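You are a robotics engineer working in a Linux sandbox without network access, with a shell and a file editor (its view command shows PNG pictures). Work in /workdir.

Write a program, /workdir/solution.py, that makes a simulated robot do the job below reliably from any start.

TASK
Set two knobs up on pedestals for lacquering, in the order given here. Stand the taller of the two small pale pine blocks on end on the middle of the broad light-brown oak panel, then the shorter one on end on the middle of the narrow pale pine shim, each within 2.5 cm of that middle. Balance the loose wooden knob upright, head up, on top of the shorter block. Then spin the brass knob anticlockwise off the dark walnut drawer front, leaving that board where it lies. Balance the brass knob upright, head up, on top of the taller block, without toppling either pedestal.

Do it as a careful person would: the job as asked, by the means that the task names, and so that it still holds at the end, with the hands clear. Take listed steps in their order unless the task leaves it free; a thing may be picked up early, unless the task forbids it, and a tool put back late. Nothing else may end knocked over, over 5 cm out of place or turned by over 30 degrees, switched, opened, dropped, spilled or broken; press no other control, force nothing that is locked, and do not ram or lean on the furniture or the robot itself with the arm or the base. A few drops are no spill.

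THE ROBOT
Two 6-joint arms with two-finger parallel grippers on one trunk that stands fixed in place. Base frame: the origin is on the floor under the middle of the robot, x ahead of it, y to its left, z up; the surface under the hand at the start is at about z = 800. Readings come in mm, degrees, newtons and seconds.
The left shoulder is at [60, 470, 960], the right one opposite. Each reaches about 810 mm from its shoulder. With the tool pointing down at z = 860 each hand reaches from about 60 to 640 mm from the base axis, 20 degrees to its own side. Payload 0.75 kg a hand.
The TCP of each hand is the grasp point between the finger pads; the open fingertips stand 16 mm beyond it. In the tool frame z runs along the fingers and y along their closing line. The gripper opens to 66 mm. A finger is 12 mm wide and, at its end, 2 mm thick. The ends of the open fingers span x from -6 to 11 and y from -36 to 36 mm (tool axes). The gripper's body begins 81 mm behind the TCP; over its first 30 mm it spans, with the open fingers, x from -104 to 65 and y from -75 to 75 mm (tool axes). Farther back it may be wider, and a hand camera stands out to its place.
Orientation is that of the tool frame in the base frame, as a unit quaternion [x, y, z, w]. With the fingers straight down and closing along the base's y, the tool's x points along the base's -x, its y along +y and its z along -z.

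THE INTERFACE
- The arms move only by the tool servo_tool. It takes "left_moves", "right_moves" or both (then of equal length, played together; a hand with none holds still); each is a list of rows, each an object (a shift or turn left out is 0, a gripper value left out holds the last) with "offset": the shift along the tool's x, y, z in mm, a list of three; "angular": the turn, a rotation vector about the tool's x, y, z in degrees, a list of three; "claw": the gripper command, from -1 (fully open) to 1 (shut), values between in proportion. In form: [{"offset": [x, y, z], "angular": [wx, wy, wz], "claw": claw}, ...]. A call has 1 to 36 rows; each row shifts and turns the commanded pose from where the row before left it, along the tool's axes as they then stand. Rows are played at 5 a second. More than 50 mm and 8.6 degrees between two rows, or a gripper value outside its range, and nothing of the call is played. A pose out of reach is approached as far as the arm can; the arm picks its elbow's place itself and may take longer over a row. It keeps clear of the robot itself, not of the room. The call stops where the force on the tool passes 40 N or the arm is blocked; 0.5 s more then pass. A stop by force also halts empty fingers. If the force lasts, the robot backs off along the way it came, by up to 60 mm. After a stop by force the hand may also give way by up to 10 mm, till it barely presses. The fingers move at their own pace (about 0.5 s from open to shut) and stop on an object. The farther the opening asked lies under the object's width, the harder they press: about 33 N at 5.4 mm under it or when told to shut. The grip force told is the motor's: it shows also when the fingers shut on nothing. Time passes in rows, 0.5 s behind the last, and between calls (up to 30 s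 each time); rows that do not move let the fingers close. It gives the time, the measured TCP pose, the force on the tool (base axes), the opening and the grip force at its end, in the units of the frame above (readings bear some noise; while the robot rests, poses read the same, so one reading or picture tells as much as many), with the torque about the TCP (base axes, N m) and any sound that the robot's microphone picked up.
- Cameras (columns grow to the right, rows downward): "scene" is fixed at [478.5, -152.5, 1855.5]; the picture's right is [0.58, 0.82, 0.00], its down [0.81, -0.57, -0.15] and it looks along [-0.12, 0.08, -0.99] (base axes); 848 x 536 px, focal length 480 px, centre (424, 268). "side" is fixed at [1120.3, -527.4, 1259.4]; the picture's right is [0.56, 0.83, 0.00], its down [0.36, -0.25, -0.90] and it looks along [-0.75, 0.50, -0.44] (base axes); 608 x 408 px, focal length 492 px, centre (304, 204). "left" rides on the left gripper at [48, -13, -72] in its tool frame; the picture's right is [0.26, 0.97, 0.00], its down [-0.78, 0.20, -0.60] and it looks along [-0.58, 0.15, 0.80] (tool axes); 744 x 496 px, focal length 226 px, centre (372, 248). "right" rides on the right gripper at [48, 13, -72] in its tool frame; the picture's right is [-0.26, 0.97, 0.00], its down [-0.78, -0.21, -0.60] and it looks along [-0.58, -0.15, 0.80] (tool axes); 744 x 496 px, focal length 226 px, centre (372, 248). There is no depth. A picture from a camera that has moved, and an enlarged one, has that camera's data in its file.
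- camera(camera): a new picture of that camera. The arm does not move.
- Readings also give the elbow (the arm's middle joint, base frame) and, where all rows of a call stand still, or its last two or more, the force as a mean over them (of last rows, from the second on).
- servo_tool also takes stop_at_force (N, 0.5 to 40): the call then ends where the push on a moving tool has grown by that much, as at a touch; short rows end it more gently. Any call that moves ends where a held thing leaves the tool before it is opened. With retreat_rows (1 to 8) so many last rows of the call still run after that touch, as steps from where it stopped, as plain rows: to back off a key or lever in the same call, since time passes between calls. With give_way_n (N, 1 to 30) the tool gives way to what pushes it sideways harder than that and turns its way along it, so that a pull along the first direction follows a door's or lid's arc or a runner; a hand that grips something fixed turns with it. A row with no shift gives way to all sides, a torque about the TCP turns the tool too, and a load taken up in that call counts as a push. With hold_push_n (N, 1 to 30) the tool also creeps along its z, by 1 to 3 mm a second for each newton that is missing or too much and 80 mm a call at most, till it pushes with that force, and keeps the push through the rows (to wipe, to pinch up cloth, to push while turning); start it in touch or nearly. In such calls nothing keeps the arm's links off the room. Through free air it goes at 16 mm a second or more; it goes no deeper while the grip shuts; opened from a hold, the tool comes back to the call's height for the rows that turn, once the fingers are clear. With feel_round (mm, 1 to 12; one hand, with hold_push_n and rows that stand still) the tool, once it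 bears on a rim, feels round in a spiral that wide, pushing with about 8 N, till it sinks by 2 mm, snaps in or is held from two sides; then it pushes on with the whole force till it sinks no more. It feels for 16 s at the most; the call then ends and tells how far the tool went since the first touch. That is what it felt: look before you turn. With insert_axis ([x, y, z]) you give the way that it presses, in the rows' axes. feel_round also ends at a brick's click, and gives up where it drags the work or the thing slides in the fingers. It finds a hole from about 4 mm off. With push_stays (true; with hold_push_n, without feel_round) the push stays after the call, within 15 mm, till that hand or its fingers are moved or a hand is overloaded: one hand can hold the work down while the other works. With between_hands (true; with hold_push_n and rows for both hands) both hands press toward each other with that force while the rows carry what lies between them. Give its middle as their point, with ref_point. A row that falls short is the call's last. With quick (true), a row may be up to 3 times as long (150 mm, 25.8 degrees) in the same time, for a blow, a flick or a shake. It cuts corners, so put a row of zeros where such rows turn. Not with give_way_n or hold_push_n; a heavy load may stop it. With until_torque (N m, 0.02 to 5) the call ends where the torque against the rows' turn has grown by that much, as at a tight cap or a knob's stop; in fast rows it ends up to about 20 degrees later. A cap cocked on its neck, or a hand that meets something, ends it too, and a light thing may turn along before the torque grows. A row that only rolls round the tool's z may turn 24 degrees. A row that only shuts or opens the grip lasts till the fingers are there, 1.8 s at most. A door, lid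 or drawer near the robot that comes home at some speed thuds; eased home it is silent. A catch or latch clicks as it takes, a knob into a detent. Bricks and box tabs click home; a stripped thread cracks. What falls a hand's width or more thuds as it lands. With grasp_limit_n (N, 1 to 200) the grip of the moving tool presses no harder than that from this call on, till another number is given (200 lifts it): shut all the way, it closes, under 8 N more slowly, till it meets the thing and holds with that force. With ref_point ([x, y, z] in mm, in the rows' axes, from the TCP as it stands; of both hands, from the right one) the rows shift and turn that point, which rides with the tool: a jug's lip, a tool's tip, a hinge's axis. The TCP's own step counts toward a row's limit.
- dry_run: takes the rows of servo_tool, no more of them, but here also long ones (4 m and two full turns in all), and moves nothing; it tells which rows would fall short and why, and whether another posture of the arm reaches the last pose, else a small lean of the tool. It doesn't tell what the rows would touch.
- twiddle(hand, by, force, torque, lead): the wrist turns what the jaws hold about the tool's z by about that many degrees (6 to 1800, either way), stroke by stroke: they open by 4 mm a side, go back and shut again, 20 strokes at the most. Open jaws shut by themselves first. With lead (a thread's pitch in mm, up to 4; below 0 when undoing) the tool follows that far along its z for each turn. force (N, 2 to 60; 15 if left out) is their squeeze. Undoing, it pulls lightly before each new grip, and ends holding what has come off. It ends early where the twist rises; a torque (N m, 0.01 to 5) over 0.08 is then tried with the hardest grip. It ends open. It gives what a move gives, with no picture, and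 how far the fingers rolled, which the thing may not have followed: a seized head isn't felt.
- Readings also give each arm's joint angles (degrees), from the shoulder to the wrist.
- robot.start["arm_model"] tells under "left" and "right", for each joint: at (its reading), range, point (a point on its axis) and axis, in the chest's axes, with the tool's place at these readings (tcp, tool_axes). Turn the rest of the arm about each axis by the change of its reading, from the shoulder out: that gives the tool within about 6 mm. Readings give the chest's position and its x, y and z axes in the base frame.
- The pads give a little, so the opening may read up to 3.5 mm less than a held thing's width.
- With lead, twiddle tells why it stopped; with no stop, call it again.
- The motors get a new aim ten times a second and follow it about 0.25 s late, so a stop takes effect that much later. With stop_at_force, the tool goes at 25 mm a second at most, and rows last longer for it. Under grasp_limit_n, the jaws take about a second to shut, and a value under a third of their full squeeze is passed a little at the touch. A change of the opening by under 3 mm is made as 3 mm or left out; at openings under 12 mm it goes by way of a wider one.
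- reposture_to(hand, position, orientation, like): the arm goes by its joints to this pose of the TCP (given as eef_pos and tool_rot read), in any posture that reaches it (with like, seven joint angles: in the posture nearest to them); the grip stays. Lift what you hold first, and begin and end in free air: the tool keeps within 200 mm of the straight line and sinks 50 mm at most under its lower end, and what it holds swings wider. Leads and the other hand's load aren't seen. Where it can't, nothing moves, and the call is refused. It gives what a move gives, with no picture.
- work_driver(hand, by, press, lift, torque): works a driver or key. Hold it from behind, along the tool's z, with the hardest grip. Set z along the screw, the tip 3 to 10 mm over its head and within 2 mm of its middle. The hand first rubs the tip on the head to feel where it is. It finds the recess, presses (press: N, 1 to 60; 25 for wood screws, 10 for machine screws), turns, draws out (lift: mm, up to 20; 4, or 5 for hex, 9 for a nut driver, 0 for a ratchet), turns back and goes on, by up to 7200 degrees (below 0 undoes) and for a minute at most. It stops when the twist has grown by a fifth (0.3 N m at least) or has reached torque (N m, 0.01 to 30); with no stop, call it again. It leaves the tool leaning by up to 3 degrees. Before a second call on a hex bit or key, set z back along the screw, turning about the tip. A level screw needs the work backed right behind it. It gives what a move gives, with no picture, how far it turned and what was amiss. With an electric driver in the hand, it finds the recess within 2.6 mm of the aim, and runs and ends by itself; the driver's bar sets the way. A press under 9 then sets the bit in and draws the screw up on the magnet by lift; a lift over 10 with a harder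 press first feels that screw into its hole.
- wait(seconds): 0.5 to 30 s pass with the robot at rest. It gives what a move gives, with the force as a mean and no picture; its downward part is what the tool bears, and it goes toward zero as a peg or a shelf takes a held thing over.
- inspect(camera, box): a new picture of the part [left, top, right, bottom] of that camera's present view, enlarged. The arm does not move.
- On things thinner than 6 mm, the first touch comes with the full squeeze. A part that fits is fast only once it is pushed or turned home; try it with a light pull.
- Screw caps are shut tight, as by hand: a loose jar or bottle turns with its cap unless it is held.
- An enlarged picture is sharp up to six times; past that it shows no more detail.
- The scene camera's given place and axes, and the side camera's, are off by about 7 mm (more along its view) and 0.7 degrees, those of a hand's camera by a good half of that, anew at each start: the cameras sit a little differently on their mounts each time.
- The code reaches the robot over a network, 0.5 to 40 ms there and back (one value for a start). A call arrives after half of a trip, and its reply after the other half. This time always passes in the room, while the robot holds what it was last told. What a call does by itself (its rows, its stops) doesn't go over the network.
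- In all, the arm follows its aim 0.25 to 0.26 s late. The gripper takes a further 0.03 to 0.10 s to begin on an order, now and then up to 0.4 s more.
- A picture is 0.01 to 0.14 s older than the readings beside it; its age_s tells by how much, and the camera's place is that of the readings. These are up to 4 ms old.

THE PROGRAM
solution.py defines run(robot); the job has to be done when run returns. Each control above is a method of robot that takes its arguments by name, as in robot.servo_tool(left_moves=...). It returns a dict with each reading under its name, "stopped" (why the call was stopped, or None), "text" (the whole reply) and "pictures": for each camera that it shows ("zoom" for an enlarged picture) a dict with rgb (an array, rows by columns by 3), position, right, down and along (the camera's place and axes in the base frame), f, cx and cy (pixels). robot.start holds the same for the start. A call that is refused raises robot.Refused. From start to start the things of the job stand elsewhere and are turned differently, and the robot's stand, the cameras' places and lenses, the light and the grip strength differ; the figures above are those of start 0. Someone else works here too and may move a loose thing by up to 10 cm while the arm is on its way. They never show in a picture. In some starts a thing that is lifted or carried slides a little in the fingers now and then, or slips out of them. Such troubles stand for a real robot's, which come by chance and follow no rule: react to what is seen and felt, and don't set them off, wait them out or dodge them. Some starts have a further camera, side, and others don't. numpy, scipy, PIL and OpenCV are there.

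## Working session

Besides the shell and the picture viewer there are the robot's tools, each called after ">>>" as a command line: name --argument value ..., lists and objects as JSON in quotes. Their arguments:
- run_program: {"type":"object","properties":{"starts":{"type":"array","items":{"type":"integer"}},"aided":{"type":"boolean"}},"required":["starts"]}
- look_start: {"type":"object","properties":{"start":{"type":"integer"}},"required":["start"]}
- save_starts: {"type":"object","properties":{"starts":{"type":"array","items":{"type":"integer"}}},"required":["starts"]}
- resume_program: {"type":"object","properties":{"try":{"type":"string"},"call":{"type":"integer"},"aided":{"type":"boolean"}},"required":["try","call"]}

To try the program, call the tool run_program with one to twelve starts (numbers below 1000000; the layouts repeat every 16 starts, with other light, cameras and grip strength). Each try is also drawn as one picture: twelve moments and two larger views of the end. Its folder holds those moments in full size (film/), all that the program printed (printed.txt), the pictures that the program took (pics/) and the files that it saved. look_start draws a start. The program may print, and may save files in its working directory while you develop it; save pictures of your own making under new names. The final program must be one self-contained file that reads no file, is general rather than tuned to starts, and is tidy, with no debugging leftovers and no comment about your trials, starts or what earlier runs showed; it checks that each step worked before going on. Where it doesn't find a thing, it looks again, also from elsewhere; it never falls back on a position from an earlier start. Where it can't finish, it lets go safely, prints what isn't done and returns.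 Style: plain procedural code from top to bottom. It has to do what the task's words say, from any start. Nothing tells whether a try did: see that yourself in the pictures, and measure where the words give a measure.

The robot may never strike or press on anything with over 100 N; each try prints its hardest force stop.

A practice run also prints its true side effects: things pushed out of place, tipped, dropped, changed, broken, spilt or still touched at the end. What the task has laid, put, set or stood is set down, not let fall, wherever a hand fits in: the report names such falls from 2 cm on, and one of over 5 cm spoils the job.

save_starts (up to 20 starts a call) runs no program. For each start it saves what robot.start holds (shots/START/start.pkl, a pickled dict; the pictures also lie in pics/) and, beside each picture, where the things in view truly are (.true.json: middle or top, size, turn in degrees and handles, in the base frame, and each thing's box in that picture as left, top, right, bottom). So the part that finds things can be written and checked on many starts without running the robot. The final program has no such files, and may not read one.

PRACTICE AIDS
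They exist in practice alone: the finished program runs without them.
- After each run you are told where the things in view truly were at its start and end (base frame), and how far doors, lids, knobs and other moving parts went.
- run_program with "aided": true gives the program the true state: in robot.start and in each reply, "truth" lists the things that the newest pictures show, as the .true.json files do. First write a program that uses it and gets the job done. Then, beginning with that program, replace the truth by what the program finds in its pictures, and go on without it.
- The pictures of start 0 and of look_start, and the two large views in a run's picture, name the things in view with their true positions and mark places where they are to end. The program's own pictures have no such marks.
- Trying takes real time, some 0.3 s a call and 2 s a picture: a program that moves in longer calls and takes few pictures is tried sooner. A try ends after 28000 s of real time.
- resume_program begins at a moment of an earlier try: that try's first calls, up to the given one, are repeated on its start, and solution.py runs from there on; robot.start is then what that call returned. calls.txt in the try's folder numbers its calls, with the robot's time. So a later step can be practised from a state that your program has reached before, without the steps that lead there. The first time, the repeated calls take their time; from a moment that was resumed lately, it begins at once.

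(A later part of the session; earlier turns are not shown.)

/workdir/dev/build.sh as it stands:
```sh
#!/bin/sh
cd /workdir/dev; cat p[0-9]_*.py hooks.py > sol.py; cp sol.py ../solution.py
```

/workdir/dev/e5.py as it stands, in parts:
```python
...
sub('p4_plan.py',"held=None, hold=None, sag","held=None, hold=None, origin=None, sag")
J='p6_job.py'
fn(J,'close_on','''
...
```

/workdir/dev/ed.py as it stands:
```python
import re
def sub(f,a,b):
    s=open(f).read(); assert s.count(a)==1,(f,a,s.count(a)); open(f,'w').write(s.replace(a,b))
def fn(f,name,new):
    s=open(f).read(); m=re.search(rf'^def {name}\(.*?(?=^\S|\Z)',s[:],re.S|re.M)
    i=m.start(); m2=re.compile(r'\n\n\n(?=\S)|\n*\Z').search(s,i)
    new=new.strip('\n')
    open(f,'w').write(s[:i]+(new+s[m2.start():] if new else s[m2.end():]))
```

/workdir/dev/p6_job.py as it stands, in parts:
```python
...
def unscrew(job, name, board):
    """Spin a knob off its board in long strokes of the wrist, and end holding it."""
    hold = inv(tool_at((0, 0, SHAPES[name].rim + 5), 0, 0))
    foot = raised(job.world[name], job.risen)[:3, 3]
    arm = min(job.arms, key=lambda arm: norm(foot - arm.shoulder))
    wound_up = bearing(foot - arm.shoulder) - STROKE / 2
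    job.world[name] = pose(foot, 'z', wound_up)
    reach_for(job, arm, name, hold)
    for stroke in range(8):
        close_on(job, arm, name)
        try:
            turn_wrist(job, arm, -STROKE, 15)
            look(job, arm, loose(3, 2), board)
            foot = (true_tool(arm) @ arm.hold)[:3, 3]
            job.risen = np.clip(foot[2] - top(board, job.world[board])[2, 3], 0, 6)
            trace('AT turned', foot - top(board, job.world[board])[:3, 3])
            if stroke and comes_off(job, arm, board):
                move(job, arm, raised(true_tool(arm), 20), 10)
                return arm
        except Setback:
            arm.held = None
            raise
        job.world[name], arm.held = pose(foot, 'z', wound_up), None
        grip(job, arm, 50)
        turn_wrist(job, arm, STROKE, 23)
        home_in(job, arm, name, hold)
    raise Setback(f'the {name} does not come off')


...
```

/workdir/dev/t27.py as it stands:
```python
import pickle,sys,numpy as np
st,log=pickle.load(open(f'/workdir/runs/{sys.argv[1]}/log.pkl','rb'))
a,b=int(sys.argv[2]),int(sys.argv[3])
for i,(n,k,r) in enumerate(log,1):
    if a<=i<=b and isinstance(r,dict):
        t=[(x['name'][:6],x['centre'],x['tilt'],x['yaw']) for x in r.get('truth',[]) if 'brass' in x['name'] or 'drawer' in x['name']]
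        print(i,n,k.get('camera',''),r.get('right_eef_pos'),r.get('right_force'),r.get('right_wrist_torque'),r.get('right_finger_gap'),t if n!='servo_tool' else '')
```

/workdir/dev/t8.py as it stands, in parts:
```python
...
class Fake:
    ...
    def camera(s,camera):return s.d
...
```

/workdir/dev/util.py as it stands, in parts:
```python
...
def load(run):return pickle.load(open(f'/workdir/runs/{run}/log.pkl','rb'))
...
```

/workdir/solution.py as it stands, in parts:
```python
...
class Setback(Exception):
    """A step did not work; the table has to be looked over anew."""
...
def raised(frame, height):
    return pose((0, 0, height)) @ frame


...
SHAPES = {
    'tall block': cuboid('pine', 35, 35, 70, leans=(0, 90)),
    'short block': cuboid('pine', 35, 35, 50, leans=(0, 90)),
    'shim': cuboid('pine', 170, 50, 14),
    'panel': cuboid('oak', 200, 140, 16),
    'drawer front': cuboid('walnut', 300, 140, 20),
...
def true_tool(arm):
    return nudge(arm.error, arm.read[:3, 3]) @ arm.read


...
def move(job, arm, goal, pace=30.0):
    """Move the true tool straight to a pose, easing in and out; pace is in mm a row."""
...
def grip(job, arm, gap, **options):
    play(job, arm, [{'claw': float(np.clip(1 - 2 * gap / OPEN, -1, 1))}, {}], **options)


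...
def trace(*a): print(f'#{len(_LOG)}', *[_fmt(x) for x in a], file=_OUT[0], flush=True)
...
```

```bash
cd /workdir/dev; python t27.py 014_start21 282 298 | cut -c1-220; python t27.py 017_start5012 100 116 | cut -c1-220;  python t27.py 017_start41 102 122 | cut -c1-220; python - <<'E'
import pickle
st,log=pickle.load(open('/workdir/runs/017_start5012/log.pkl','rb'))
for i in (101,104,112,114):
    print(i,[t for t in log[i-1][2].get('truth',[]) if 'brass' in t['name']])
print([t for t in log[100][2].get('truth',[]) if 'drawer' in t['name']])
E
cat e5.py | head -40
```

```text
282 servo_tool  [369.5, -85.2, 847.5] [1.5, 2.1, 4.9] [-0.22, 0.33, -0.07] 66.0 
283 camera right None None None None [('walnut', [370.0, -82.0, 810.0], 0, 143.0), ('brass ', [370.0, -82.0, 840.0], 0, 64.0)]
284 servo_tool  [370.3, -86.5, 845.4] [7.0, 9.6, 9.2] [-0.3, 0.46, 0.0] 29.4 
285 servo_tool  [367.7, -85.0, 845.7] [2.0, 5.7, 9.2] [0.32, -0.08, -0.09] 29.4 
286 camera right None None None None [('walnut', [369.0, -84.0, 810.0], 0, 143.0), ('brass ', [369.0, -83.0, 841.0], 2, -16.0)]
287 servo_tool  [369.3, -86.6, 845.3] [-0.8, 0.9, 4.0] [-0.27, 0.3, -0.1] 50.3 
288 servo_tool  [369.9, -86.9, 844.4] [-6.7, -8.0, 2.7] [0.2, -0.16, -0.03] 50.3 
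289 camera right None None None None [('walnut', [369.0, -84.0, 810.0], 0, 143.0), ('brass ', [369.0, -84.0, 840.0], 0, -14.0)]
290 servo_tool  [369.7, -85.6, 851.5] [10.0, 12.0, -4.6] [0.3, -0.32, 0.07] 50.3 
291 camera right None None None None [('walnut', [369.0, -84.0, 810.0], 0, 143.0), ('brass ', [369.0, -84.0, 840.0], 0, -14.0)]
292 servo_tool  [368.4, -85.7, 852.6] [3.9, 3.9, -0.3] [0.39, -0.26, 0.0] 30.8 
293 servo_tool  [368.6, -86.2, 853.5] [11.4, 15.1, -0.3] [-0.4, 0.14, 0.06] 30.8 
294 camera right None None None None [('walnut', [368.0, -85.0, 810.0], 0, 143.0), ('brass ', [368.0, -84.0, 842.0], 1, -95.0)]
295 servo_tool  [367.5, -87.0, 861.6] [-1.2, -2.2, -9.4] [0.24, -0.31, 0.05] 30.8 
296 camera right None None None None [('walnut', [368.0, -85.0, 810.0], 0, 143.0), ('brass ', [366.0, -85.0, 850.0], 1, -95.0)]
297 servo_tool  [366.9, -87.5, 881.0] [-0.6, -3.1, -8.8] [0.34, -0.29, 0.08] 30.8 
298 servo_tool  [482.9, -362.5, 980.7] [-12.0, -2.2, -7.5] [0.03, -0.42, 0.08] 30.8 
100 servo_tool  [371.0, -19.4, 846.2] [-1.3, -3.0, 3.8] [-0.25, 0.07, -0.02] 65.9 
101 camera right None None None None [('walnut', [370.0, -20.0, 810.0], 0, -90.0), ('brass ', [370.0, -20.0, 836.0], 0, -90.0)]
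102 servo_tool  [371.0, -19.3, 846.0] [1.2, 1.2, 5.0] [-0.14, 0.04, 0.01] 30.6 
103 servo_tool  [371.2, -19.2, 847.6] [0.0, -0.5, 7.9] [0.14, -0.01, -0.02] 30.6 
104 camera right None None None None [('walnut', [370.0, -20.0, 810.0], 0, -90.0), ('brass ', [370.0, -20.0, 840.0], 0, -172.0)]
105 servo_tool  [370.8, -19.4, 845.2] [-0.7, -0.3, 3.1] [-0.23, -0.02, 0.01] 50.4 
106 servo_tool  [369.8, -19.4, 844.1] [1.5, 1.1, 4.8] [-0.44, 0.16, 0.01] 50.4 
107 camera right None None None None [('walnut', [370.0, -20.0, 810.0], 0, -90.0), ('brass ', [370.0, -20.0, 840.0], 0, -172.0)]
108 servo_tool  [371.1, -20.5, 847.2] [-5.7, -9.2, -5.3] [0.41, -0.18, 0.03] 50.4 
109 camera right None None None None [('walnut', [370.0, -20.0, 810.0], 0, -90.0), ('brass ', [370.0, -20.0, 840.0], 0, -172.0)]
110 servo_tool  [371.2, -20.4, 847.4] [1.3, 2.7, -1.1] [-0.08, 0.11, -0.04] 30.6 
111 servo_tool  [370.6, -19.4, 848.8] [2.6, 5.0, 0.3] [0.28, -0.16, 0.0] 30.6 
112 camera right None None None None [('walnut', [370.0, -20.0, 810.0], 0, -90.0), ('brass ', [370.0, -20.0, 841.0], 0, 107.0)]
113 servo_tool  [370.9, -21.2, 852.9] [-2.4, -4.0, -9.7] [0.37, -0.24, -0.01] 30.6 
114 camera right None None None None [('walnut', [370.0, -20.0, 810.0], 0, -90.0), ('brass ', [370.0, -22.0, 845.0], 0, 108.0)]
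115 servo_tool  [370.2, -22.7, 870.2] [-1.8, -2.5, -9.3] [0.36, -0.25, -0.03] 30.6 
116 servo_tool  [370.5, -22.9, 879.5] [-2.0, -3.8, -9.6] [0.35, -0.26, 0.0] 30.6 
102 servo_tool  [371.1, -74.7, 848.9] [2.3, 4.8, 6.4] [-0.39, 0.27, -0.02] 66.0 
103 camera right None None None None [('walnut', [370.0, -70.0, 810.0], 0, -90.0), ('brass ', [370.0, -70.0, 836.0], 0, -90.0)]
104 servo_tool  [371.2, -75.8, 845.3] [-9.5, -10.9, 1.1] [0.37, -0.47, 0.01] 30.2 
105 servo_tool  [370.4, -75.0, 847.9] [2.6, 4.4, 11.2] [0.07, -0.05, -0.08] 30.2 
106 camera right None None None None [('walnut', [370.0, -70.0, 810.0], 0, -90.0), ('brass ', [370.0, -70.0, 840.0], 0, -171.0)]
107 servo_tool  [370.7, -75.2, 846.4] [-3.5, -3.6, 4.9] [-0.29, 0.35, -0.02] 50.2 
108 servo_tool  [370.5, -74.9, 844.5] [-4.9, -5.1, 2.3] [0.16, -0.23, 0.04] 50.2 
109 camera right None None None None [('walnut', [370.0, -70.0, 810.0], 0, -90.0), ('brass ', [370.0, -70.0, 840.0], 0, -171.0)]
110 servo_tool  [370.6, -74.8, 847.2] [0.1, 1.0, -8.4] [0.35, -0.2, -0.01] 50.2 
111 camera right None None None None [('walnut', [370.0, -70.0, 810.0], 0, -90.0), ('brass ', [370.0, -70.0, 840.0], 0, -171.0)]
112 servo_tool  [369.5, -75.9, 848.2] [-3.5, -2.6, -8.8] [0.34, -0.34, -0.03] 50.2 
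113 camera right None None None None [('walnut', [370.0, -70.0, 810.0], 0, -90.0), ('brass ', [370.0, -70.0, 840.0], 0, -171.0)]
114 servo_tool  [371.3, -74.0, 851.8] [7.3, 9.3, -4.9] [-0.35, 0.24, 0.01] 50.2 
115 camera right None None None None [('walnut', [370.0, -70.0, 810.0], 0, -90.0), ('brass ', [370.0, -70.0, 840.0], 0, -171.0)]
116 servo_tool  [371.5, -73.7, 852.1] [10.7, 15.0, -0.2] [-0.35, 0.58, 0.03] 31.5 
117 servo_tool  [372.8, -74.1, 853.8] [1.3, 1.6, -0.9] [0.16, -0.24, 0.01] 31.2 
118 camera right None None None None [('walnut', [371.0, -69.0, 810.0], 0, -90.0), ('brass ', [371.0, -70.0, 841.0], 1, 109.0)]
119 servo_tool  [374.2, -72.7, 862.1] [-2.1, -1.5, -10.0] [0.32, -0.35, 0.0] 31.2 
120 camera right None None None None [('walnut', [371.0, -69.0, 810.0], 0, -90.0), ('brass ', [372.0, -68.0, 850.0], 1, 109.0)]
121 servo_tool  [376.2, -71.5, 882.6] [1.8, 1.0, -9.4] [0.41, -0.27, 0.01] 31.2 
122 servo_tool  [407.3, -109.9, 908.9] [5.4, 6.5, -7.0] [0.25, -0.09, 0.0] 31.2 
101 [{'name': 'brass knob', 'centre': [370.0, -20.0, 836.0], 'size': [34.0, 34.0, 33.0], 'yaw': -90.0, 'tilt': 0, 'foot_top_z': [820.0, 853.0], 'handles': [[370.0, -20.0, 843.0]]}]
104 [{'name': 'brass knob', 'centre': [370.0, -20.0, 840.0], 'size': [34.0, 34.0, 33.0], 'yaw': -172.0, 'tilt': 0, 'foot_top_z': [823.0, 856.0], 'handles': [[370.0, -20.0, 846.0]]}]
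112 [{'name': 'brass knob', 'centre': [370.0, -20.0, 841.0], 'size': [34.0, 34.0, 33.0], 'yaw': 107.0, 'tilt': 0, 'foot_top_z': [824.0, 857.0], 'handles': [[370.0, -20.0, 847.0]]}]
114 [{'name': 'brass knob', 'centre': [370.0, -22.0, 845.0], 'size': [34.0, 34.0, 33.0], 'yaw': 108.0, 'tilt': 0, 'foot_top_z': [828.0, 862.0], 'handles': [[370.0, -22.0, 852.0]]}]
[{'name': 'walnut drawer front', 'centre': [370.0, -20.0, 810.0], 'size': [300.0, 140.0, 20.0], 'yaw': -90.0, 'tilt': 0, 'foot_top_z': [800.0, 820.0]}]
from ed import *
P='p5_move.py'
fn(P,'find_hold','''
def find_hold(arm, view):
    """Find how the held thing sits now, for it may have slid in the fingers.
    Its tint is no guide so near, where its faces shine."""
    name, hold, needed = arm.held, arm.hold, 0.65
    view = SimpleNamespace(**vars(view) | {'camera': arm.mount, 'distances': {}})
    view.stuff = {SHAPES[name].stuff: np.ones(view.warm.shape, bool)}
    for method, slide in ((refine, (3, 1, 3, 3, 7, 3)), (fit, (4, 1, 4, 4, 15, 4))):
        _, fitted, shares = method(view, {name: hold}, fingers(np.eye(4), arm.gap), np.zeros(3),
                                   np.array(slide, float))
        trace('hold', shares, fitted[name][:3, 3], 'moved', (fitted[name] - hold)[:3, 3], turn_of(fitted[name] @ inv(hold)))
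        if shares[name] > needed:
            needed, arm.hold = shares[name] + 0.05, fitted[name]
''')
sub(P,"""    count = int(1.5 * norm((end - arm.read)[:3, 3]) / pace) + 1
    while True:
""","""    for count in range(int(1.5 * norm((end - arm.read)[:3, 3]) / pace) + 1, 500):
""")
sub(P,"""            break
        count += 1
""","""            break
""")
fn(P,'park','''
def park(job, arm):
    """Rise clear of the things and go to the side, out of the scene camera's way.
    A load is kept low over the table."""
    side, tool = SIDES[arm.hand], true_tool(arm)
    spot = np.array((300, side * 560, TABLE + 230))
    if arm.held and len(job.bare):
        spot = job.bare[norm(job.bare - spot - (60, 0, 0), axis=1).argmin()] + (0, 0, 140)
    if tool[2, 3] < TABLE + 125:
        move(job, arm, raised(tool, TABLE + 150 - tool[2, 3]), 20)
    if norm(tool[:3, 3] - spot) > 40:
        travel(job, arm, tool_at(spot, side * 10, 0))
''')
sub('p3_survey.py',"(spots[:, 0] > 190)","(spots[:, 0] > 175)")
sub('p3_survey.py',"if 190 < spot[0]","if 175 < spot[0]")
sub('p4_plan.py',"""        ways = [(0, head, skew, OPEN) for skew in range(0, 180, 15 if shape.round else 90)]
```

```bash
cd /workdir/dev; md5sum old/c4/final1.py; cat > x1.py <<'E'
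def run(robot):
    def go(rows):
        return robot.servo_tool(right_moves=rows)
    def tell(tag, r):
        t = {x['name'][:5]: x for x in robot.camera(camera='right')['truth']}
        b, k = t['walnu'], t['brass']
        print(tag, 'z', r['right_eef_pos'][2], 'Fz', r['right_force'][2], 'Tz', r['right_wrist_torque'][2], 'g', r['right_finger_gap'],
              'board', b['centre'], b['yaw'], b['tilt'], 'knob', k['centre'][2], k['yaw'], k['tilt'], r['stopped'] or '')
    def stroke(tag):
        for n in (5, 14):
            tell(tag, go([{'angular': [0, 0, -280 / 19]}] * n))
    def back(dz):
        go([{'claw': -0.5}, {}]); go([{'angular': [0, 0, 280 / 13]}] * 13)
        go([{'offset': [0, 0, dz / 2]}] * 2 + [{}])
        tell('regrip', go([{'claw': 1}, {}]))
    if MODE == 'press':
        tell('down', go([{'offset': [0, 0, 3]}] * 2 + [{}]))
        stroke('press')
        back(0); stroke('press again')
        back(5); stroke('deep')
        back(4); stroke('deeper')
    else:
        tell('up', go([{'offset': [0, 0, -3]}] * 2 + [{}]))
        stroke('pull')
E
(cat x1.py; echo "MODE='press'") > ../solution.py
```

```text
72740576e941753d4f1a685e9e0cccb8  old/c4/final1.py
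```

>>> resume_program --try "017_start5012" --call 110 --aided true

```text
start 5012: the program ran to its end; ended at 181 s after 33 calls; force stops 0; side effects: knob front/cap is still touched; picture: runs/018_start5012/film.png
truly, at the start (base frame, mm): pine block middle [441.0, -305.0, 835.0], turned 159.0 degrees; oak panel middle [607.0, -111.0, 808.0], turned 135.0 degrees; pine block middle [335.0, 235.0, 825.0], turned -165.0 degrees; pine shim middle [577.0, 240.0, 807.0], turned -26.0 degrees; large oak knob middle [409.0, 307.0, 820.0], turned 172.0 degrees; walnut drawer front middle [370.0, -20.0, 810.0], turned -90.0 degrees; brass knob middle [370.0, -20.0, 836.0], turned -90.0 degrees; sanding sleeve middle [447.0, -500.0, 820.0], turned 10.0 degrees
truly, at the end (base frame, mm): pine block middle [609.0, -110.0, 851.0], turned -147.0 degrees; oak panel middle [607.0, -111.0, 808.0], turned 135.0 degrees; pine block middle [578.0, 241.0, 839.0], turned -115.0 degrees; pine shim middle [577.0, 240.0, 807.0], turned -26.0 degrees; large oak knob middle [579.0, 241.0, 884.0], turned -153.0 degrees; walnut drawer front middle [373.0, -18.0, 810.0], turned -90.0 degrees; brass knob middle [372.0, -19.0, 841.0], turned -137.0 degrees
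down z 847.6 Fz 4.0 Tz -0.05 g 30.6 board [370.0, -20.0, 810.0] -90.0 0 knob 840.0 -172.0 0 
press z 848.3 Fz 0.8 Tz -0.07 g 30.6 board [370.0, -20.0, 810.0] -90.0 0 knob 840.0 -99.0 0 
press z 848.3 Fz 1.4 Tz -0.08 g 30.6 board [371.0, -19.0, 810.0] -90.0 0 knob 841.0 107.0 1 
regrip z 849.1 Fz 0.2 Tz 0.09 g 29.5 board [371.0, -19.0, 810.0] -90.0 0 knob 841.0 108.0 2 
press again z 849.2 Fz -0.8 Tz -0.02 g 29.5 board [371.0, -19.0, 810.0] -90.0 0 knob 841.0 -179.0 2 
press again z 849.1 Fz 0.3 Tz -0.02 g 29.5 board [371.0, -19.0, 810.0] -90.0 0 knob 841.0 28.0 2 
regrip z 849.2 Fz 4.7 Tz -0.03 g 30.2 board [372.0, -19.0, 810.0] -90.0 0 knob 841.0 27.0 2 
deep z 848.5 Fz 9.7 Tz -0.16 g 30.2 board [372.0, -19.0, 810.0] -90.0 0 knob 840.0 100.0 0 
deep z 849.0 Fz 3.2 Tz -0.03 g 30.2 board [372.0, -19.0, 810.0] -90.0 0 knob 841.0 -54.0 2 
regrip z 848.0 Fz 6.3 Tz 0.04 g 29.9 board [372.0, -19.0, 810.0] -90.0 0 knob 841.0 -56.0 5 
deeper z 848.0 Fz 4.8 Tz -0.01 g 29.9 board [372.0, -19.0, 810.0] -90.0 0 knob 841.0 17.0 4 
deeper z 847.1 Fz 0.7 Tz -0.03 g 29.9 board [373.0, -18.0, 810.0] -90.0 0 knob 841.0 -137.0 4
```

```bash
cd /workdir/dev; sed -i "s/\[{'offset': \[0, 0, -3\]}\] \* 2/[{'offset': [0, 0, -4]}] * 2/" x1.py; (cat x1.py; echo "MODE='pull'") > ../solution.py
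```

```text
(no output)
```

>>> resume_program --try "017_start5012" --call 110 --aided true

```text
start 5012: the program ran to its end; ended at 146 s after 6 calls; force stops 0; side effects: knob front/cap is still touched; picture: runs/019_start5012/film.png
truly, at the start (base frame, mm): pine block middle [441.0, -305.0, 835.0], turned 159.0 degrees; oak panel middle [607.0, -111.0, 808.0], turned 135.0 degrees; pine block middle [335.0, 235.0, 825.0], turned -165.0 degrees; pine shim middle [577.0, 240.0, 807.0], turned -26.0 degrees; large oak knob middle [409.0, 307.0, 820.0], turned 172.0 degrees; walnut drawer front middle [370.0, -20.0, 810.0], turned -90.0 degrees; brass knob middle [370.0, -20.0, 836.0], turned -90.0 degrees; sanding sleeve middle [447.0, -500.0, 820.0], turned 10.0 degrees
truly, at the end (base frame, mm): pine block middle [609.0, -110.0, 851.0], turned -147.0 degrees; oak panel middle [607.0, -111.0, 808.0], turned 135.0 degrees; pine block middle [578.0, 241.0, 839.0], turned -115.0 degrees; pine shim middle [577.0, 240.0, 807.0], turned -26.0 degrees; large oak knob middle [579.0, 241.0, 884.0], turned -153.0 degrees; walnut drawer front middle [367.0, -22.0, 810.0], turned -90.0 degrees; brass knob middle [371.0, -21.0, 845.0], turned 107.0 degrees
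up z 847.7 Fz -8.0 Tz 0.03 g 30.6 board [369.0, -22.0, 810.0] -90.0 0 knob 840.0 -172.0 0 
pull z 849.8 Fz -11.6 Tz 0.0 g 30.6 board [367.0, -22.0, 811.0] -90.0 1 knob 842.0 -99.0 1 
pull z 853.1 Fz -4.8 Tz -0.05 g 30.6 board [367.0, -22.0, 810.0] -90.0 0 knob 845.0 107.0 1
```

```bash
cd /workdir/dev; python - <<'E'
s=open('x1.py').read()
s=s[:s.index("    if MODE == 'press':")]+'''    stroke('plain')
    if MODE == 'deep':
        for dz in (9, 3, 3):
            back(dz); stroke('deep')
    else:
        tell('lift', go([{'offset': [0, 0, -6]}] * 4 + [{}]))
        tell('drop', go([{'claw': -0.5}, {}]))
        go([{'offset': [0, 0, 6.5]}] * 4 + [{}])
        for dz in (0, 3, 3):
            back(dz); stroke('reseated')
'''
open('x2.py','w').write(s)
E
(cat x2.py; echo "MODE='deep'") > ../solution.py
```

```text
(no output)
```

>>> resume_program --try "017_start5012" --call 110 --aided true

```text
start 5012: the program ran to its end; ended at 180 s after 31 calls; force stops 0; side effects: knob front/cap is still touched; picture: runs/020_start5012/film.png
truly, at the start (base frame, mm): pine block middle [441.0, -305.0, 835.0], turned 159.0 degrees; oak panel middle [607.0, -111.0, 808.0], turned 135.0 degrees; pine block middle [335.0, 235.0, 825.0], turned -165.0 degrees; pine shim middle [577.0, 240.0, 807.0], turned -26.0 degrees; large oak knob middle [409.0, 307.0, 820.0], turned 172.0 degrees; walnut drawer front middle [370.0, -20.0, 810.0], turned -90.0 degrees; brass knob middle [370.0, -20.0, 836.0], turned -90.0 degrees; sanding sleeve middle [447.0, -500.0, 820.0], turned 10.0 degrees
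truly, at the end (base frame, mm): pine block middle [609.0, -110.0, 851.0], turned -147.0 degrees; oak panel middle [607.0, -111.0, 808.0], turned 135.0 degrees; pine block middle [578.0, 241.0, 839.0], turned -115.0 degrees; pine shim middle [577.0, 240.0, 807.0], turned -26.0 degrees; large oak knob middle [579.0, 241.0, 884.0], turned -153.0 degrees; walnut drawer front middle [373.0, -19.0, 810.0], turned -90.0 degrees; brass knob middle [373.0, -19.0, 841.0], turned -135.0 degrees
plain z 848.2 Fz -1.7 Tz -0.02 g 30.6 board [370.0, -20.0, 810.0] -90.0 0 knob 840.0 -99.0 0 
plain z 849.5 Fz -0.6 Tz 0.0 g 30.6 board [370.0, -20.0, 810.0] -90.0 0 knob 841.0 107.0 0 
regrip z 847.9 Fz 0.8 Tz -0.04 g 28.8 board [370.0, -20.0, 810.0] -90.0 0 knob 842.0 110.0 5 
deep z 847.7 Fz -0.6 Tz 0.02 g 28.8 board [370.0, -20.0, 810.0] -90.0 0 knob 841.0 -177.0 4 
deep z 847.1 Fz -0.2 Tz -0.11 g 28.8 board [372.0, -19.0, 810.0] -90.0 0 knob 841.0 29.0 6 
regrip z 845.6 Fz -0.2 Tz -0.01 g 28.8 board [372.0, -19.0, 810.0] -90.0 0 knob 841.0 27.0 4 
deep z 845.9 Fz 0.5 Tz -0.02 g 28.8 board [371.0, -20.0, 810.0] -90.0 0 knob 841.0 99.0 4 
deep z 845.6 Fz 3.8 Tz -0.04 g 28.8 board [372.0, -19.0, 810.0] -90.0 0 knob 841.0 -54.0 5 
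regrip z 845.7 Fz -0.7 Tz 0.04 g 29.5 board [373.0, -19.0, 810.0] -90.0 0 knob 841.0 -54.0 0 
deep z 845.7 Fz 3.6 Tz -0.07 g 29.5 board [373.0, -19.0, 810.0] -90.0 0 knob 841.0 19.0 1 
deep z 845.6 Fz 3.6 Tz -0.06 g 29.5 board [373.0, -19.0, 810.0] -90.0 0 knob 841.0 -135.0 1
```

```bash
cd /workdir/dev; python - <<'E'
s=open('x1.py').read()
s=s[:s.index("    def back(dz):")]+'''    def back(z):
        go([{'claw': -0.5}, {}]); r = go([{'angular': [0, 0, 280 / 13]}] * 13)
        for _ in range(25):
            d = r['right_eef_pos'][2] - z
            if d < 0.5: break
            r = go([{'offset': [0, 0, min(d, 4)]}])
        tell('regrip', go([{'claw': 1}, {}]))
    go([{'angular': [0, 0, -280 / 19]}] * 19)
    tell('lift', go([{'offset': [0, 0, -6]}] * 4 + [{}]))
    tell('drop', go([{'claw': -0.5}, {}]))
    for z in (849, 844, 841, 839, 837):
        back(z); tell(f'to{z}', go([{'angular': [0, 0, -280 / 19]}] * 19))
'''
open('x3.py','w').write(s)
E
cp x3.py ../solution.py
```

```text
(no output)
```

>>> resume_program --try "017_start5012" --call 110 --aided true

```text
start 5012: the program ran to its end; ended at 207 s after 52 calls; force stops 0; side effects: knob front was pushed out of place; knob front is still touched; picture: runs/021_start5012/film.png
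truly, at the start (base frame, mm): pine block middle [441.0, -305.0, 835.0], turned 159.0 degrees; oak panel middle [607.0, -111.0, 808.0], turned 135.0 degrees; pine block middle [335.0, 235.0, 825.0], turned -165.0 degrees; pine shim middle [577.0, 240.0, 807.0], turned -26.0 degrees; large oak knob middle [409.0, 307.0, 820.0], turned 172.0 degrees; walnut drawer front middle [370.0, -20.0, 810.0], turned -90.0 degrees; brass knob middle [370.0, -20.0, 836.0], turned -90.0 degrees; sanding sleeve middle [447.0, -500.0, 820.0], turned 10.0 degrees
truly, at the end (base frame, mm): pine block middle [609.0, -110.0, 851.0], turned -147.0 degrees; oak panel middle [607.0, -111.0, 808.0], turned 135.0 degrees; pine block middle [578.0, 241.0, 839.0], turned -115.0 degrees; pine shim middle [577.0, 240.0, 807.0], turned -26.0 degrees; large oak knob middle [579.0, 241.0, 884.0], turned -153.0 degrees; walnut drawer front middle [352.0, -78.0, 810.0], turned -89.0 degrees; brass knob middle [352.0, -78.0, 840.0], turned 155.0 degrees
lift z 860.5 Fz -10.7 Tz -0.04 g 30.6 board [369.0, -21.0, 810.0] -90.0 0 knob 852.0 108.0 1 
drop z 862.3 Fz -8.3 Tz 0.01 g 49.7 board [369.0, -21.0, 810.0] -90.0 0 knob 841.0 108.0 0 
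regrip z 848.3 Fz 5.7 Tz 0.01 g 29.9 board [372.0, -20.0, 810.0] -90.0 0 knob 840.0 107.0 0 
to849 z 845.9 Fz -1.0 Tz -0.02 g 0.0 board [392.0, -19.0, 810.0] -88.0 0 knob 840.0 69.0 0 stopped in row 7 (right hand): the held thing left the tool; the commanded pose is now the measured one
regrip z 839.2 Fz 3.5 Tz 0.06 g 0.0 board [385.0, -48.0, 810.0] -88.0 0 knob 840.0 83.0 0 
to844 z 835.6 Fz 2.6 Tz -0.03 g 0.0 board [385.0, -48.0, 810.0] -88.0 0 knob 840.0 83.0 0 
regrip z 836.7 Fz 3.2 Tz -0.03 g 0.0 board [357.0, -69.0, 810.0] -89.0 0 knob 840.0 155.0 0 
to841 z 835.7 Fz 3.3 Tz -0.05 g 0.0 board [357.0, -68.0, 810.0] -89.0 0 knob 840.0 155.0 0 
regrip z 835.6 Fz 0.8 Tz 0.02 g 0.0 board [356.0, -72.0, 810.0] -89.0 0 knob 840.0 155.0 0 
to839 z 835.6 Fz 7.2 Tz -0.11 g 0.0 board [356.0, -72.0, 810.0] -89.0 0 knob 840.0 155.0 0 
regrip z 835.8 Fz 3.1 Tz 0.02 g 0.0 board [352.0, -78.0, 810.0] -89.0 0 knob 840.0 155.0 0 
to837 z 835.6 Fz 2.6 Tz -0.05 g 0.0 board [352.0, -78.0, 810.0] -89.0 0 knob 840.0 155.0 0
```

```bash
cd /workdir/dev; python - <<'E'
from ed import *
sub('p6_job.py','''        grip(job, arm, 50)
''','''        grip(job, arm, 50)
        move(job, arm, raised(true_tool(arm), 20), 10)
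''')
sub('p6_job.py','''    """Spin a knob off its board in long strokes of the wrist, and end holding it."""
''','''    """Spin a knob off its board in long strokes of the wrist, and end holding it.
    The hand comes down to each grip, for one that comes up pulls on and lifts the board."""
''')
E
cat > reseat.py <<'E'

_unscrew = unscrew; _n = [0]
def unscrew(job, name, board):
    mode = int(abs(job.robot.start['left_eef_pos'][0]) * 10) % 3
    _n[0] += 1
    if _n[0] > 1: return _unscrew(job, name, board)
    print('MODE', ('drop high', 'drop low', 'deep')[mode])
    if mode == 2:
        SHAPES[name].rim -= 5
        try: return _unscrew(job, name, board)
        finally: SHAPES[name].rim += 5
    arm = _unscrew(job, name, board)
    if mode == 1: move(job, arm, raised(true_tool(arm), -15), 10)
    job.world[name] = true_tool(arm) @ arm.hold
    job.doubted, arm.held = name, None
    grip(job, arm, arm.gap + 14)
    trace('DROP', job.world[name][:3, 3])
    raise Setback('dropped')
E
./build.sh; cat reseat.py >> ../solution.py; grep -n -A6 "grip(job, arm, 50)" ../solution.py
```

```text
1171:        grip(job, arm, 50)
1172-        move(job, arm, raised(true_tool(arm), 20), 10)
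1173-        turn_wrist(job, arm, STROKE, 23)
1174-        home_in(job, arm, name, hold)
1175-    raise Setback(f'the {name} does not come off')
1176-
1177-
```

>>> run_program --starts '[21,37,40,32,24,43,36,45]' --aided true

```text
start 21: the program ran to its end; ended at 276 s after 190 calls; force stops 0; side effects: none; picture: runs/022_start21/film.png
truly, at the start (base frame, mm): pine block middle [286.0, -327.0, 835.0], turned -44.0 degrees; oak panel middle [478.0, -363.0, 808.0], turned 103.0 degrees; pine block middle [327.0, 127.0, 825.0], turned 164.0 degrees; pine shim middle [671.0, 127.0, 807.0], turned 13.0 degrees; large oak knob middle [433.0, 197.0, 820.0], turned -63.0 degrees; walnut drawer front middle [370.0, -70.0, 810.0], turned -90.0 degrees; brass knob middle [370.0, -70.0, 836.0], turned -90.0 degrees
truly, at the end (base frame, mm): pine block middle [476.0, -361.0, 851.0], turned -76.0 degrees; oak panel middle [478.0, -363.0, 808.0], turned 103.0 degrees; pine block middle [671.0, 126.0, 839.0], turned -120.0 degrees; pine shim middle [671.0, 127.0, 807.0], turned 13.0 degrees; large oak knob middle [670.0, 124.0, 884.0], turned -92.0 degrees; walnut drawer front middle [380.0, -58.0, 810.0], turned -56.0 degrees; brass knob middle [475.0, -359.0, 902.0], turned 149.0 degrees; sanding sleeve middle [447.0, -550.0, 820.0], turned 10.0 degrees; sanding sleeve middle [424.0, -678.0, 820.0], turned 35.0 degrees
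MODE drop low
Setback: dropped.
Setback: the brass knob slipped out of the fingers.
Both knobs stand on their pedestals.
real 484 cpu 46

start 37: the program ran to its end; ended at 269 s after 189 calls; force stops 0; side effects: none; picture: runs/022_start37/film.png
truly, at the start (base frame, mm): pine block middle [286.0, -327.0, 835.0], turned -44.0 degrees; oak panel middle [478.0, -363.0, 808.0], turned 103.0 degrees; pine block middle [327.0, 127.0, 825.0], turned 164.0 degrees; pine shim middle [671.0, 127.0, 807.0], turned 13.0 degrees; large oak knob middle [433.0, 197.0, 820.0], turned -63.0 degrees; walnut drawer front middle [370.0, -70.0, 810.0], turned -90.0 degrees; brass knob middle [370.0, -70.0, 836.0], turned -90.0 degrees
truly, at the end (base frame, mm): pine block middle [480.0, -364.0, 851.0], turned -74.0 degrees; oak panel middle [478.0, -363.0, 808.0], turned 103.0 degrees; pine block middle [669.0, 125.0, 839.0], turned -122.0 degrees; pine shim middle [671.0, 127.0, 807.0], turned 13.0 degrees; large oak knob middle [667.0, 125.0, 884.0], turned -94.0 degrees; walnut drawer front middle [393.0, -63.0, 810.0], turned -86.0 degrees; brass knob middle [481.0, -363.0, 902.0], turned 103.0 degrees; sanding sleeve middle [447.0, -550.0, 820.0], turned 10.0 degrees; sanding sleeve middle [424.0, -678.0, 820.0], turned 35.0 degrees
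MODE drop high
Setback: dropped.
Setback: the brass knob slipped out of the fingers.
Both knobs stand on their pedestals.
real 476 cpu 44

start 40: the program ran to its end; ended at 389 s after 255 calls; force stops 0; side effects: none; picture: runs/022_start40/film.png
truly, at the start (base frame, mm): pine block middle [376.0, -280.0, 835.0], turned -112.0 degrees; oak panel middle [555.0, -360.0, 808.0], turned 63.0 degrees; pine block middle [353.0, 177.0, 825.0], turned -37.0 degrees; pine shim middle [590.0, 193.0, 807.0], turned -53.0 degrees; large oak knob middle [418.0, 129.0, 820.0], turned 101.0 degrees; walnut drawer front middle [370.0, -70.0, 810.0], turned -90.0 degrees; brass knob middle [370.0, -70.0, 836.0], turned -90.0 degrees
truly, at the end (base frame, mm): pine block middle [556.0, -359.0, 851.0], turned -123.0 degrees; oak panel middle [555.0, -360.0, 808.0], turned 63.0 degrees; pine block middle [590.0, 191.0, 839.0], turned 62.0 degrees; pine shim middle [590.0, 193.0, 807.0], turned -53.0 degrees; large oak knob middle [591.0, 191.0, 884.0], turned 147.0 degrees; walnut drawer front middle [370.0, -70.0, 810.0], turned -90.0 degrees; brass knob middle [557.0, -358.0, 902.0], turned 171.0 degrees; sanding sleeve middle [447.0, -550.0, 820.0], turned 10.0 degrees; sanding sleeve middle [424.0, -678.0, 820.0], turned 35.0 degrees
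Setback: the short block is not where it was.
MODE drop low
Setback: dropped.
Setback: the brass knob is not where it was.
Setback: the brass knob is not where it was.
Setback: the brass knob is not where it was.
Setback: the brass knob is not where it was.
Setback: the brass knob is not where it was.
Both knobs stand on their pedestals.
real 659 cpu 72

start 32: the program ran to its end; ended at 361 s after 239 calls; force stops 0; side effects: none; picture: runs/022_start32/film.png
truly, at the start (base frame, mm): pine block middle [282.0, -327.0, 835.0], turned -104.0 degrees; oak panel middle [548.0, -342.0, 808.0], turned -98.0 degrees; pine block middle [363.0, 182.0, 825.0], turned 95.0 degrees; pine shim middle [683.0, 138.0, 807.0], turned 56.0 degrees; large oak knob middle [452.0, 206.0, 820.0], turned 59.0 degrees; walnut drawer front middle [370.0, -20.0, 810.0], turned -90.0 degrees; brass knob middle [370.0, -20.0, 836.0], turned -90.0 degrees; sanding sleeve middle [447.0, -500.0, 820.0], turned 10.0 degrees
truly, at the end (base frame, mm): pine block middle [548.0, -342.0, 851.0], turned -166.0 degrees; oak panel middle [548.0, -342.0, 808.0], turned -98.0 degrees; pine block middle [684.0, 138.0, 839.0], turned 137.0 degrees; pine shim middle [683.0, 138.0, 807.0], turned 56.0 degrees; large oak knob middle [682.0, 137.0, 884.0], turned 151.0 degrees; walnut drawer front middle [405.0, -15.0, 810.0], turned -65.0 degrees; brass knob middle [545.0, -343.0, 902.0], turned 119.0 degrees; sanding sleeve middle [424.0, -628.0, 820.0], turned 35.0 degrees; sanding sleeve middle [447.0, -500.0, 820.0], turned 10.0 degrees
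Setback: the short block is not where it was.
MODE drop high
Setback: dropped.
Setback: the brass knob slipped out of the fingers.
Setback: the brass knob slipped out of the fingers.
Both knobs stand on their pedestals.
real 636 cpu 61

start 24: the program ran to its end; ended at 276 s after 191 calls; force stops 0; side effects: none; picture: runs/022_start24/film.png
truly, at the start (base frame, mm): pine block middle [376.0, -280.0, 835.0], turned -112.0 degrees; oak panel middle [555.0, -360.0, 808.0], turned 63.0 degrees; pine block middle [353.0, 177.0, 825.0], turned -37.0 degrees; pine shim middle [590.0, 193.0, 807.0], turned -53.0 degrees; large oak knob middle [418.0, 129.0, 820.0], turned 101.0 degrees; walnut drawer front middle [370.0, -70.0, 810.0], turned -90.0 degrees; brass knob middle [370.0, -70.0, 836.0], turned -90.0 degrees
truly, at the end (base frame, mm): pine block middle [555.0, -360.0, 851.0], turned -168.0 degrees; oak panel middle [555.0, -360.0, 808.0], turned 63.0 degrees; pine block middle [591.0, 192.0, 839.0], turned 62.0 degrees; pine shim middle [590.0, 193.0, 807.0], turned -53.0 degrees; large oak knob middle [590.0, 193.0, 884.0], turned 149.0 degrees; walnut drawer front middle [390.0, -65.0, 810.0], turned -86.0 degrees; brass knob middle [555.0, -360.0, 902.0], turned 107.0 degrees; sanding sleeve middle [447.0, -550.0, 820.0], turned 10.0 degrees; sanding sleeve middle [424.0, -678.0, 820.0], turned 35.0 degrees
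MODE drop high
Setback: dropped.
Setback: the brass knob slipped out of the fingers.
Both knobs stand on their pedestals.
real 479 cpu 45

start 43: the program ran to its end; ended at 236 s after 168 calls; force stops 0; side effects: none; picture: runs/022_start43/film.png
truly, at the start (base frame, mm): pine block middle [385.0, -161.0, 835.0], turned 40.0 degrees; oak panel middle [566.0, -217.0, 808.0], turned -96.0 degrees; pine block middle [397.0, 234.0, 825.0], turned 68.0 degrees; pine shim middle [695.0, 202.0, 807.0], turned -161.0 degrees; large oak knob middle [469.0, 327.0, 820.0], turned -110.0 degrees; walnut drawer front middle [370.0, 30.0, 810.0], turned -90.0 degrees; brass knob middle [370.0, 30.0, 836.0], turned -90.0 degrees; sanding sleeve middle [447.0, -450.0, 820.0], turned 10.0 degrees
truly, at the end (base frame, mm): pine block middle [565.0, -215.0, 851.0], turned 28.0 degrees; oak panel middle [566.0, -217.0, 808.0], turned -96.0 degrees; pine block middle [699.0, 204.0, 839.0], turned -7.0 degrees; pine shim middle [695.0, 202.0, 807.0], turned -161.0 degrees; large oak knob middle [700.0, 204.0, 884.0], turned -27.0 degrees; walnut drawer front middle [370.0, 30.0, 810.0], turned -90.0 degrees; brass knob middle [567.0, -216.0, 902.0], turned -111.0 degrees; sanding sleeve middle [424.0, -578.0, 820.0], turned 35.0 degrees; sanding sleeve middle [447.0, -450.0, 820.0], turned 10.0 degrees
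MODE deep
Both knobs stand on their pedestals.
real 415 cpu 38

start 36: the program ran to its end; ended at 245 s after 171 calls; force stops 0; side effects: none; picture: runs/022_start36/film.png
truly, at the start (base frame, mm): pine block middle [441.0, -305.0, 835.0], turned 159.0 degrees; oak panel middle [607.0, -111.0, 808.0], turned 135.0 degrees; pine block middle [335.0, 235.0, 825.0], turned -165.0 degrees; pine shim middle [577.0, 240.0, 807.0], turned -26.0 degrees; large oak knob middle [409.0, 307.0, 820.0], turned 172.0 degrees; walnut drawer front middle [370.0, -20.0, 810.0], turned -90.0 degrees; brass knob middle [370.0, -20.0, 836.0], turned -90.0 degrees
truly, at the end (base frame, mm): pine block middle [609.0, -111.0, 851.0], turned 124.0 degrees; oak panel middle [607.0, -111.0, 808.0], turned 135.0 degrees; pine block middle [576.0, 240.0, 839.0], turned -115.0 degrees; pine shim middle [577.0, 240.0, 807.0], turned -26.0 degrees; large oak knob middle [576.0, 241.0, 884.0], turned -154.0 degrees; walnut drawer front middle [370.0, -21.0, 810.0], turned -90.0 degrees; brass knob middle [609.0, -111.0, 902.0], turned -14.0 degrees; sanding sleeve middle [424.0, -628.0, 820.0], turned 35.0 degrees; sanding sleeve middle [447.0, -500.0, 820.0], turned 10.0 degrees
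Setback: the short block is not where it was.
MODE drop high
Setback: dropped.
Both knobs stand on their pedestals.
real 431 cpu 45

start 45: the program ran to its end; ended at 316 s after 221 calls; force stops 0; side effects: none; picture: runs/022_start45/film.png
truly, at the start (base frame, mm): pine block middle [349.0, -308.0, 835.0], turned 76.0 degrees; oak panel middle [579.0, -286.0, 808.0], turned -150.0 degrees; pine block middle [285.0, 243.0, 825.0], turned -147.0 degrees; pine shim middle [582.0, 179.0, 807.0], turned -125.0 degrees; large oak knob middle [426.0, 184.0, 820.0], turned 130.0 degrees; walnut drawer front middle [370.0, -70.0, 810.0], turned -90.0 degrees; brass knob middle [370.0, -70.0, 836.0], turned -90.0 degrees
truly, at the end (base frame, mm): pine block middle [580.0, -283.0, 851.0], turned 108.0 degrees; oak panel middle [579.0, -286.0, 808.0], turned -150.0 degrees; pine block middle [582.0, 178.0, 839.0], turned 150.0 degrees; pine shim middle [582.0, 179.0, 807.0], turned -125.0 degrees; large oak knob middle [581.0, 179.0, 884.0], turned 177.0 degrees; walnut drawer front middle [362.0, -58.0, 810.0], turned -68.0 degrees; brass knob middle [581.0, -283.0, 902.0], turned 127.0 degrees; sanding sleeve middle [447.0, -550.0, 820.0], turned 10.0 degrees; sanding sleeve middle [424.0, -678.0, 820.0], turned 35.0 degrees
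MODE drop low
Setback: dropped.
Setback: the brass knob slipped out of the fingers.
Both knobs stand on their pedestals.
real 566 cpu 52
```

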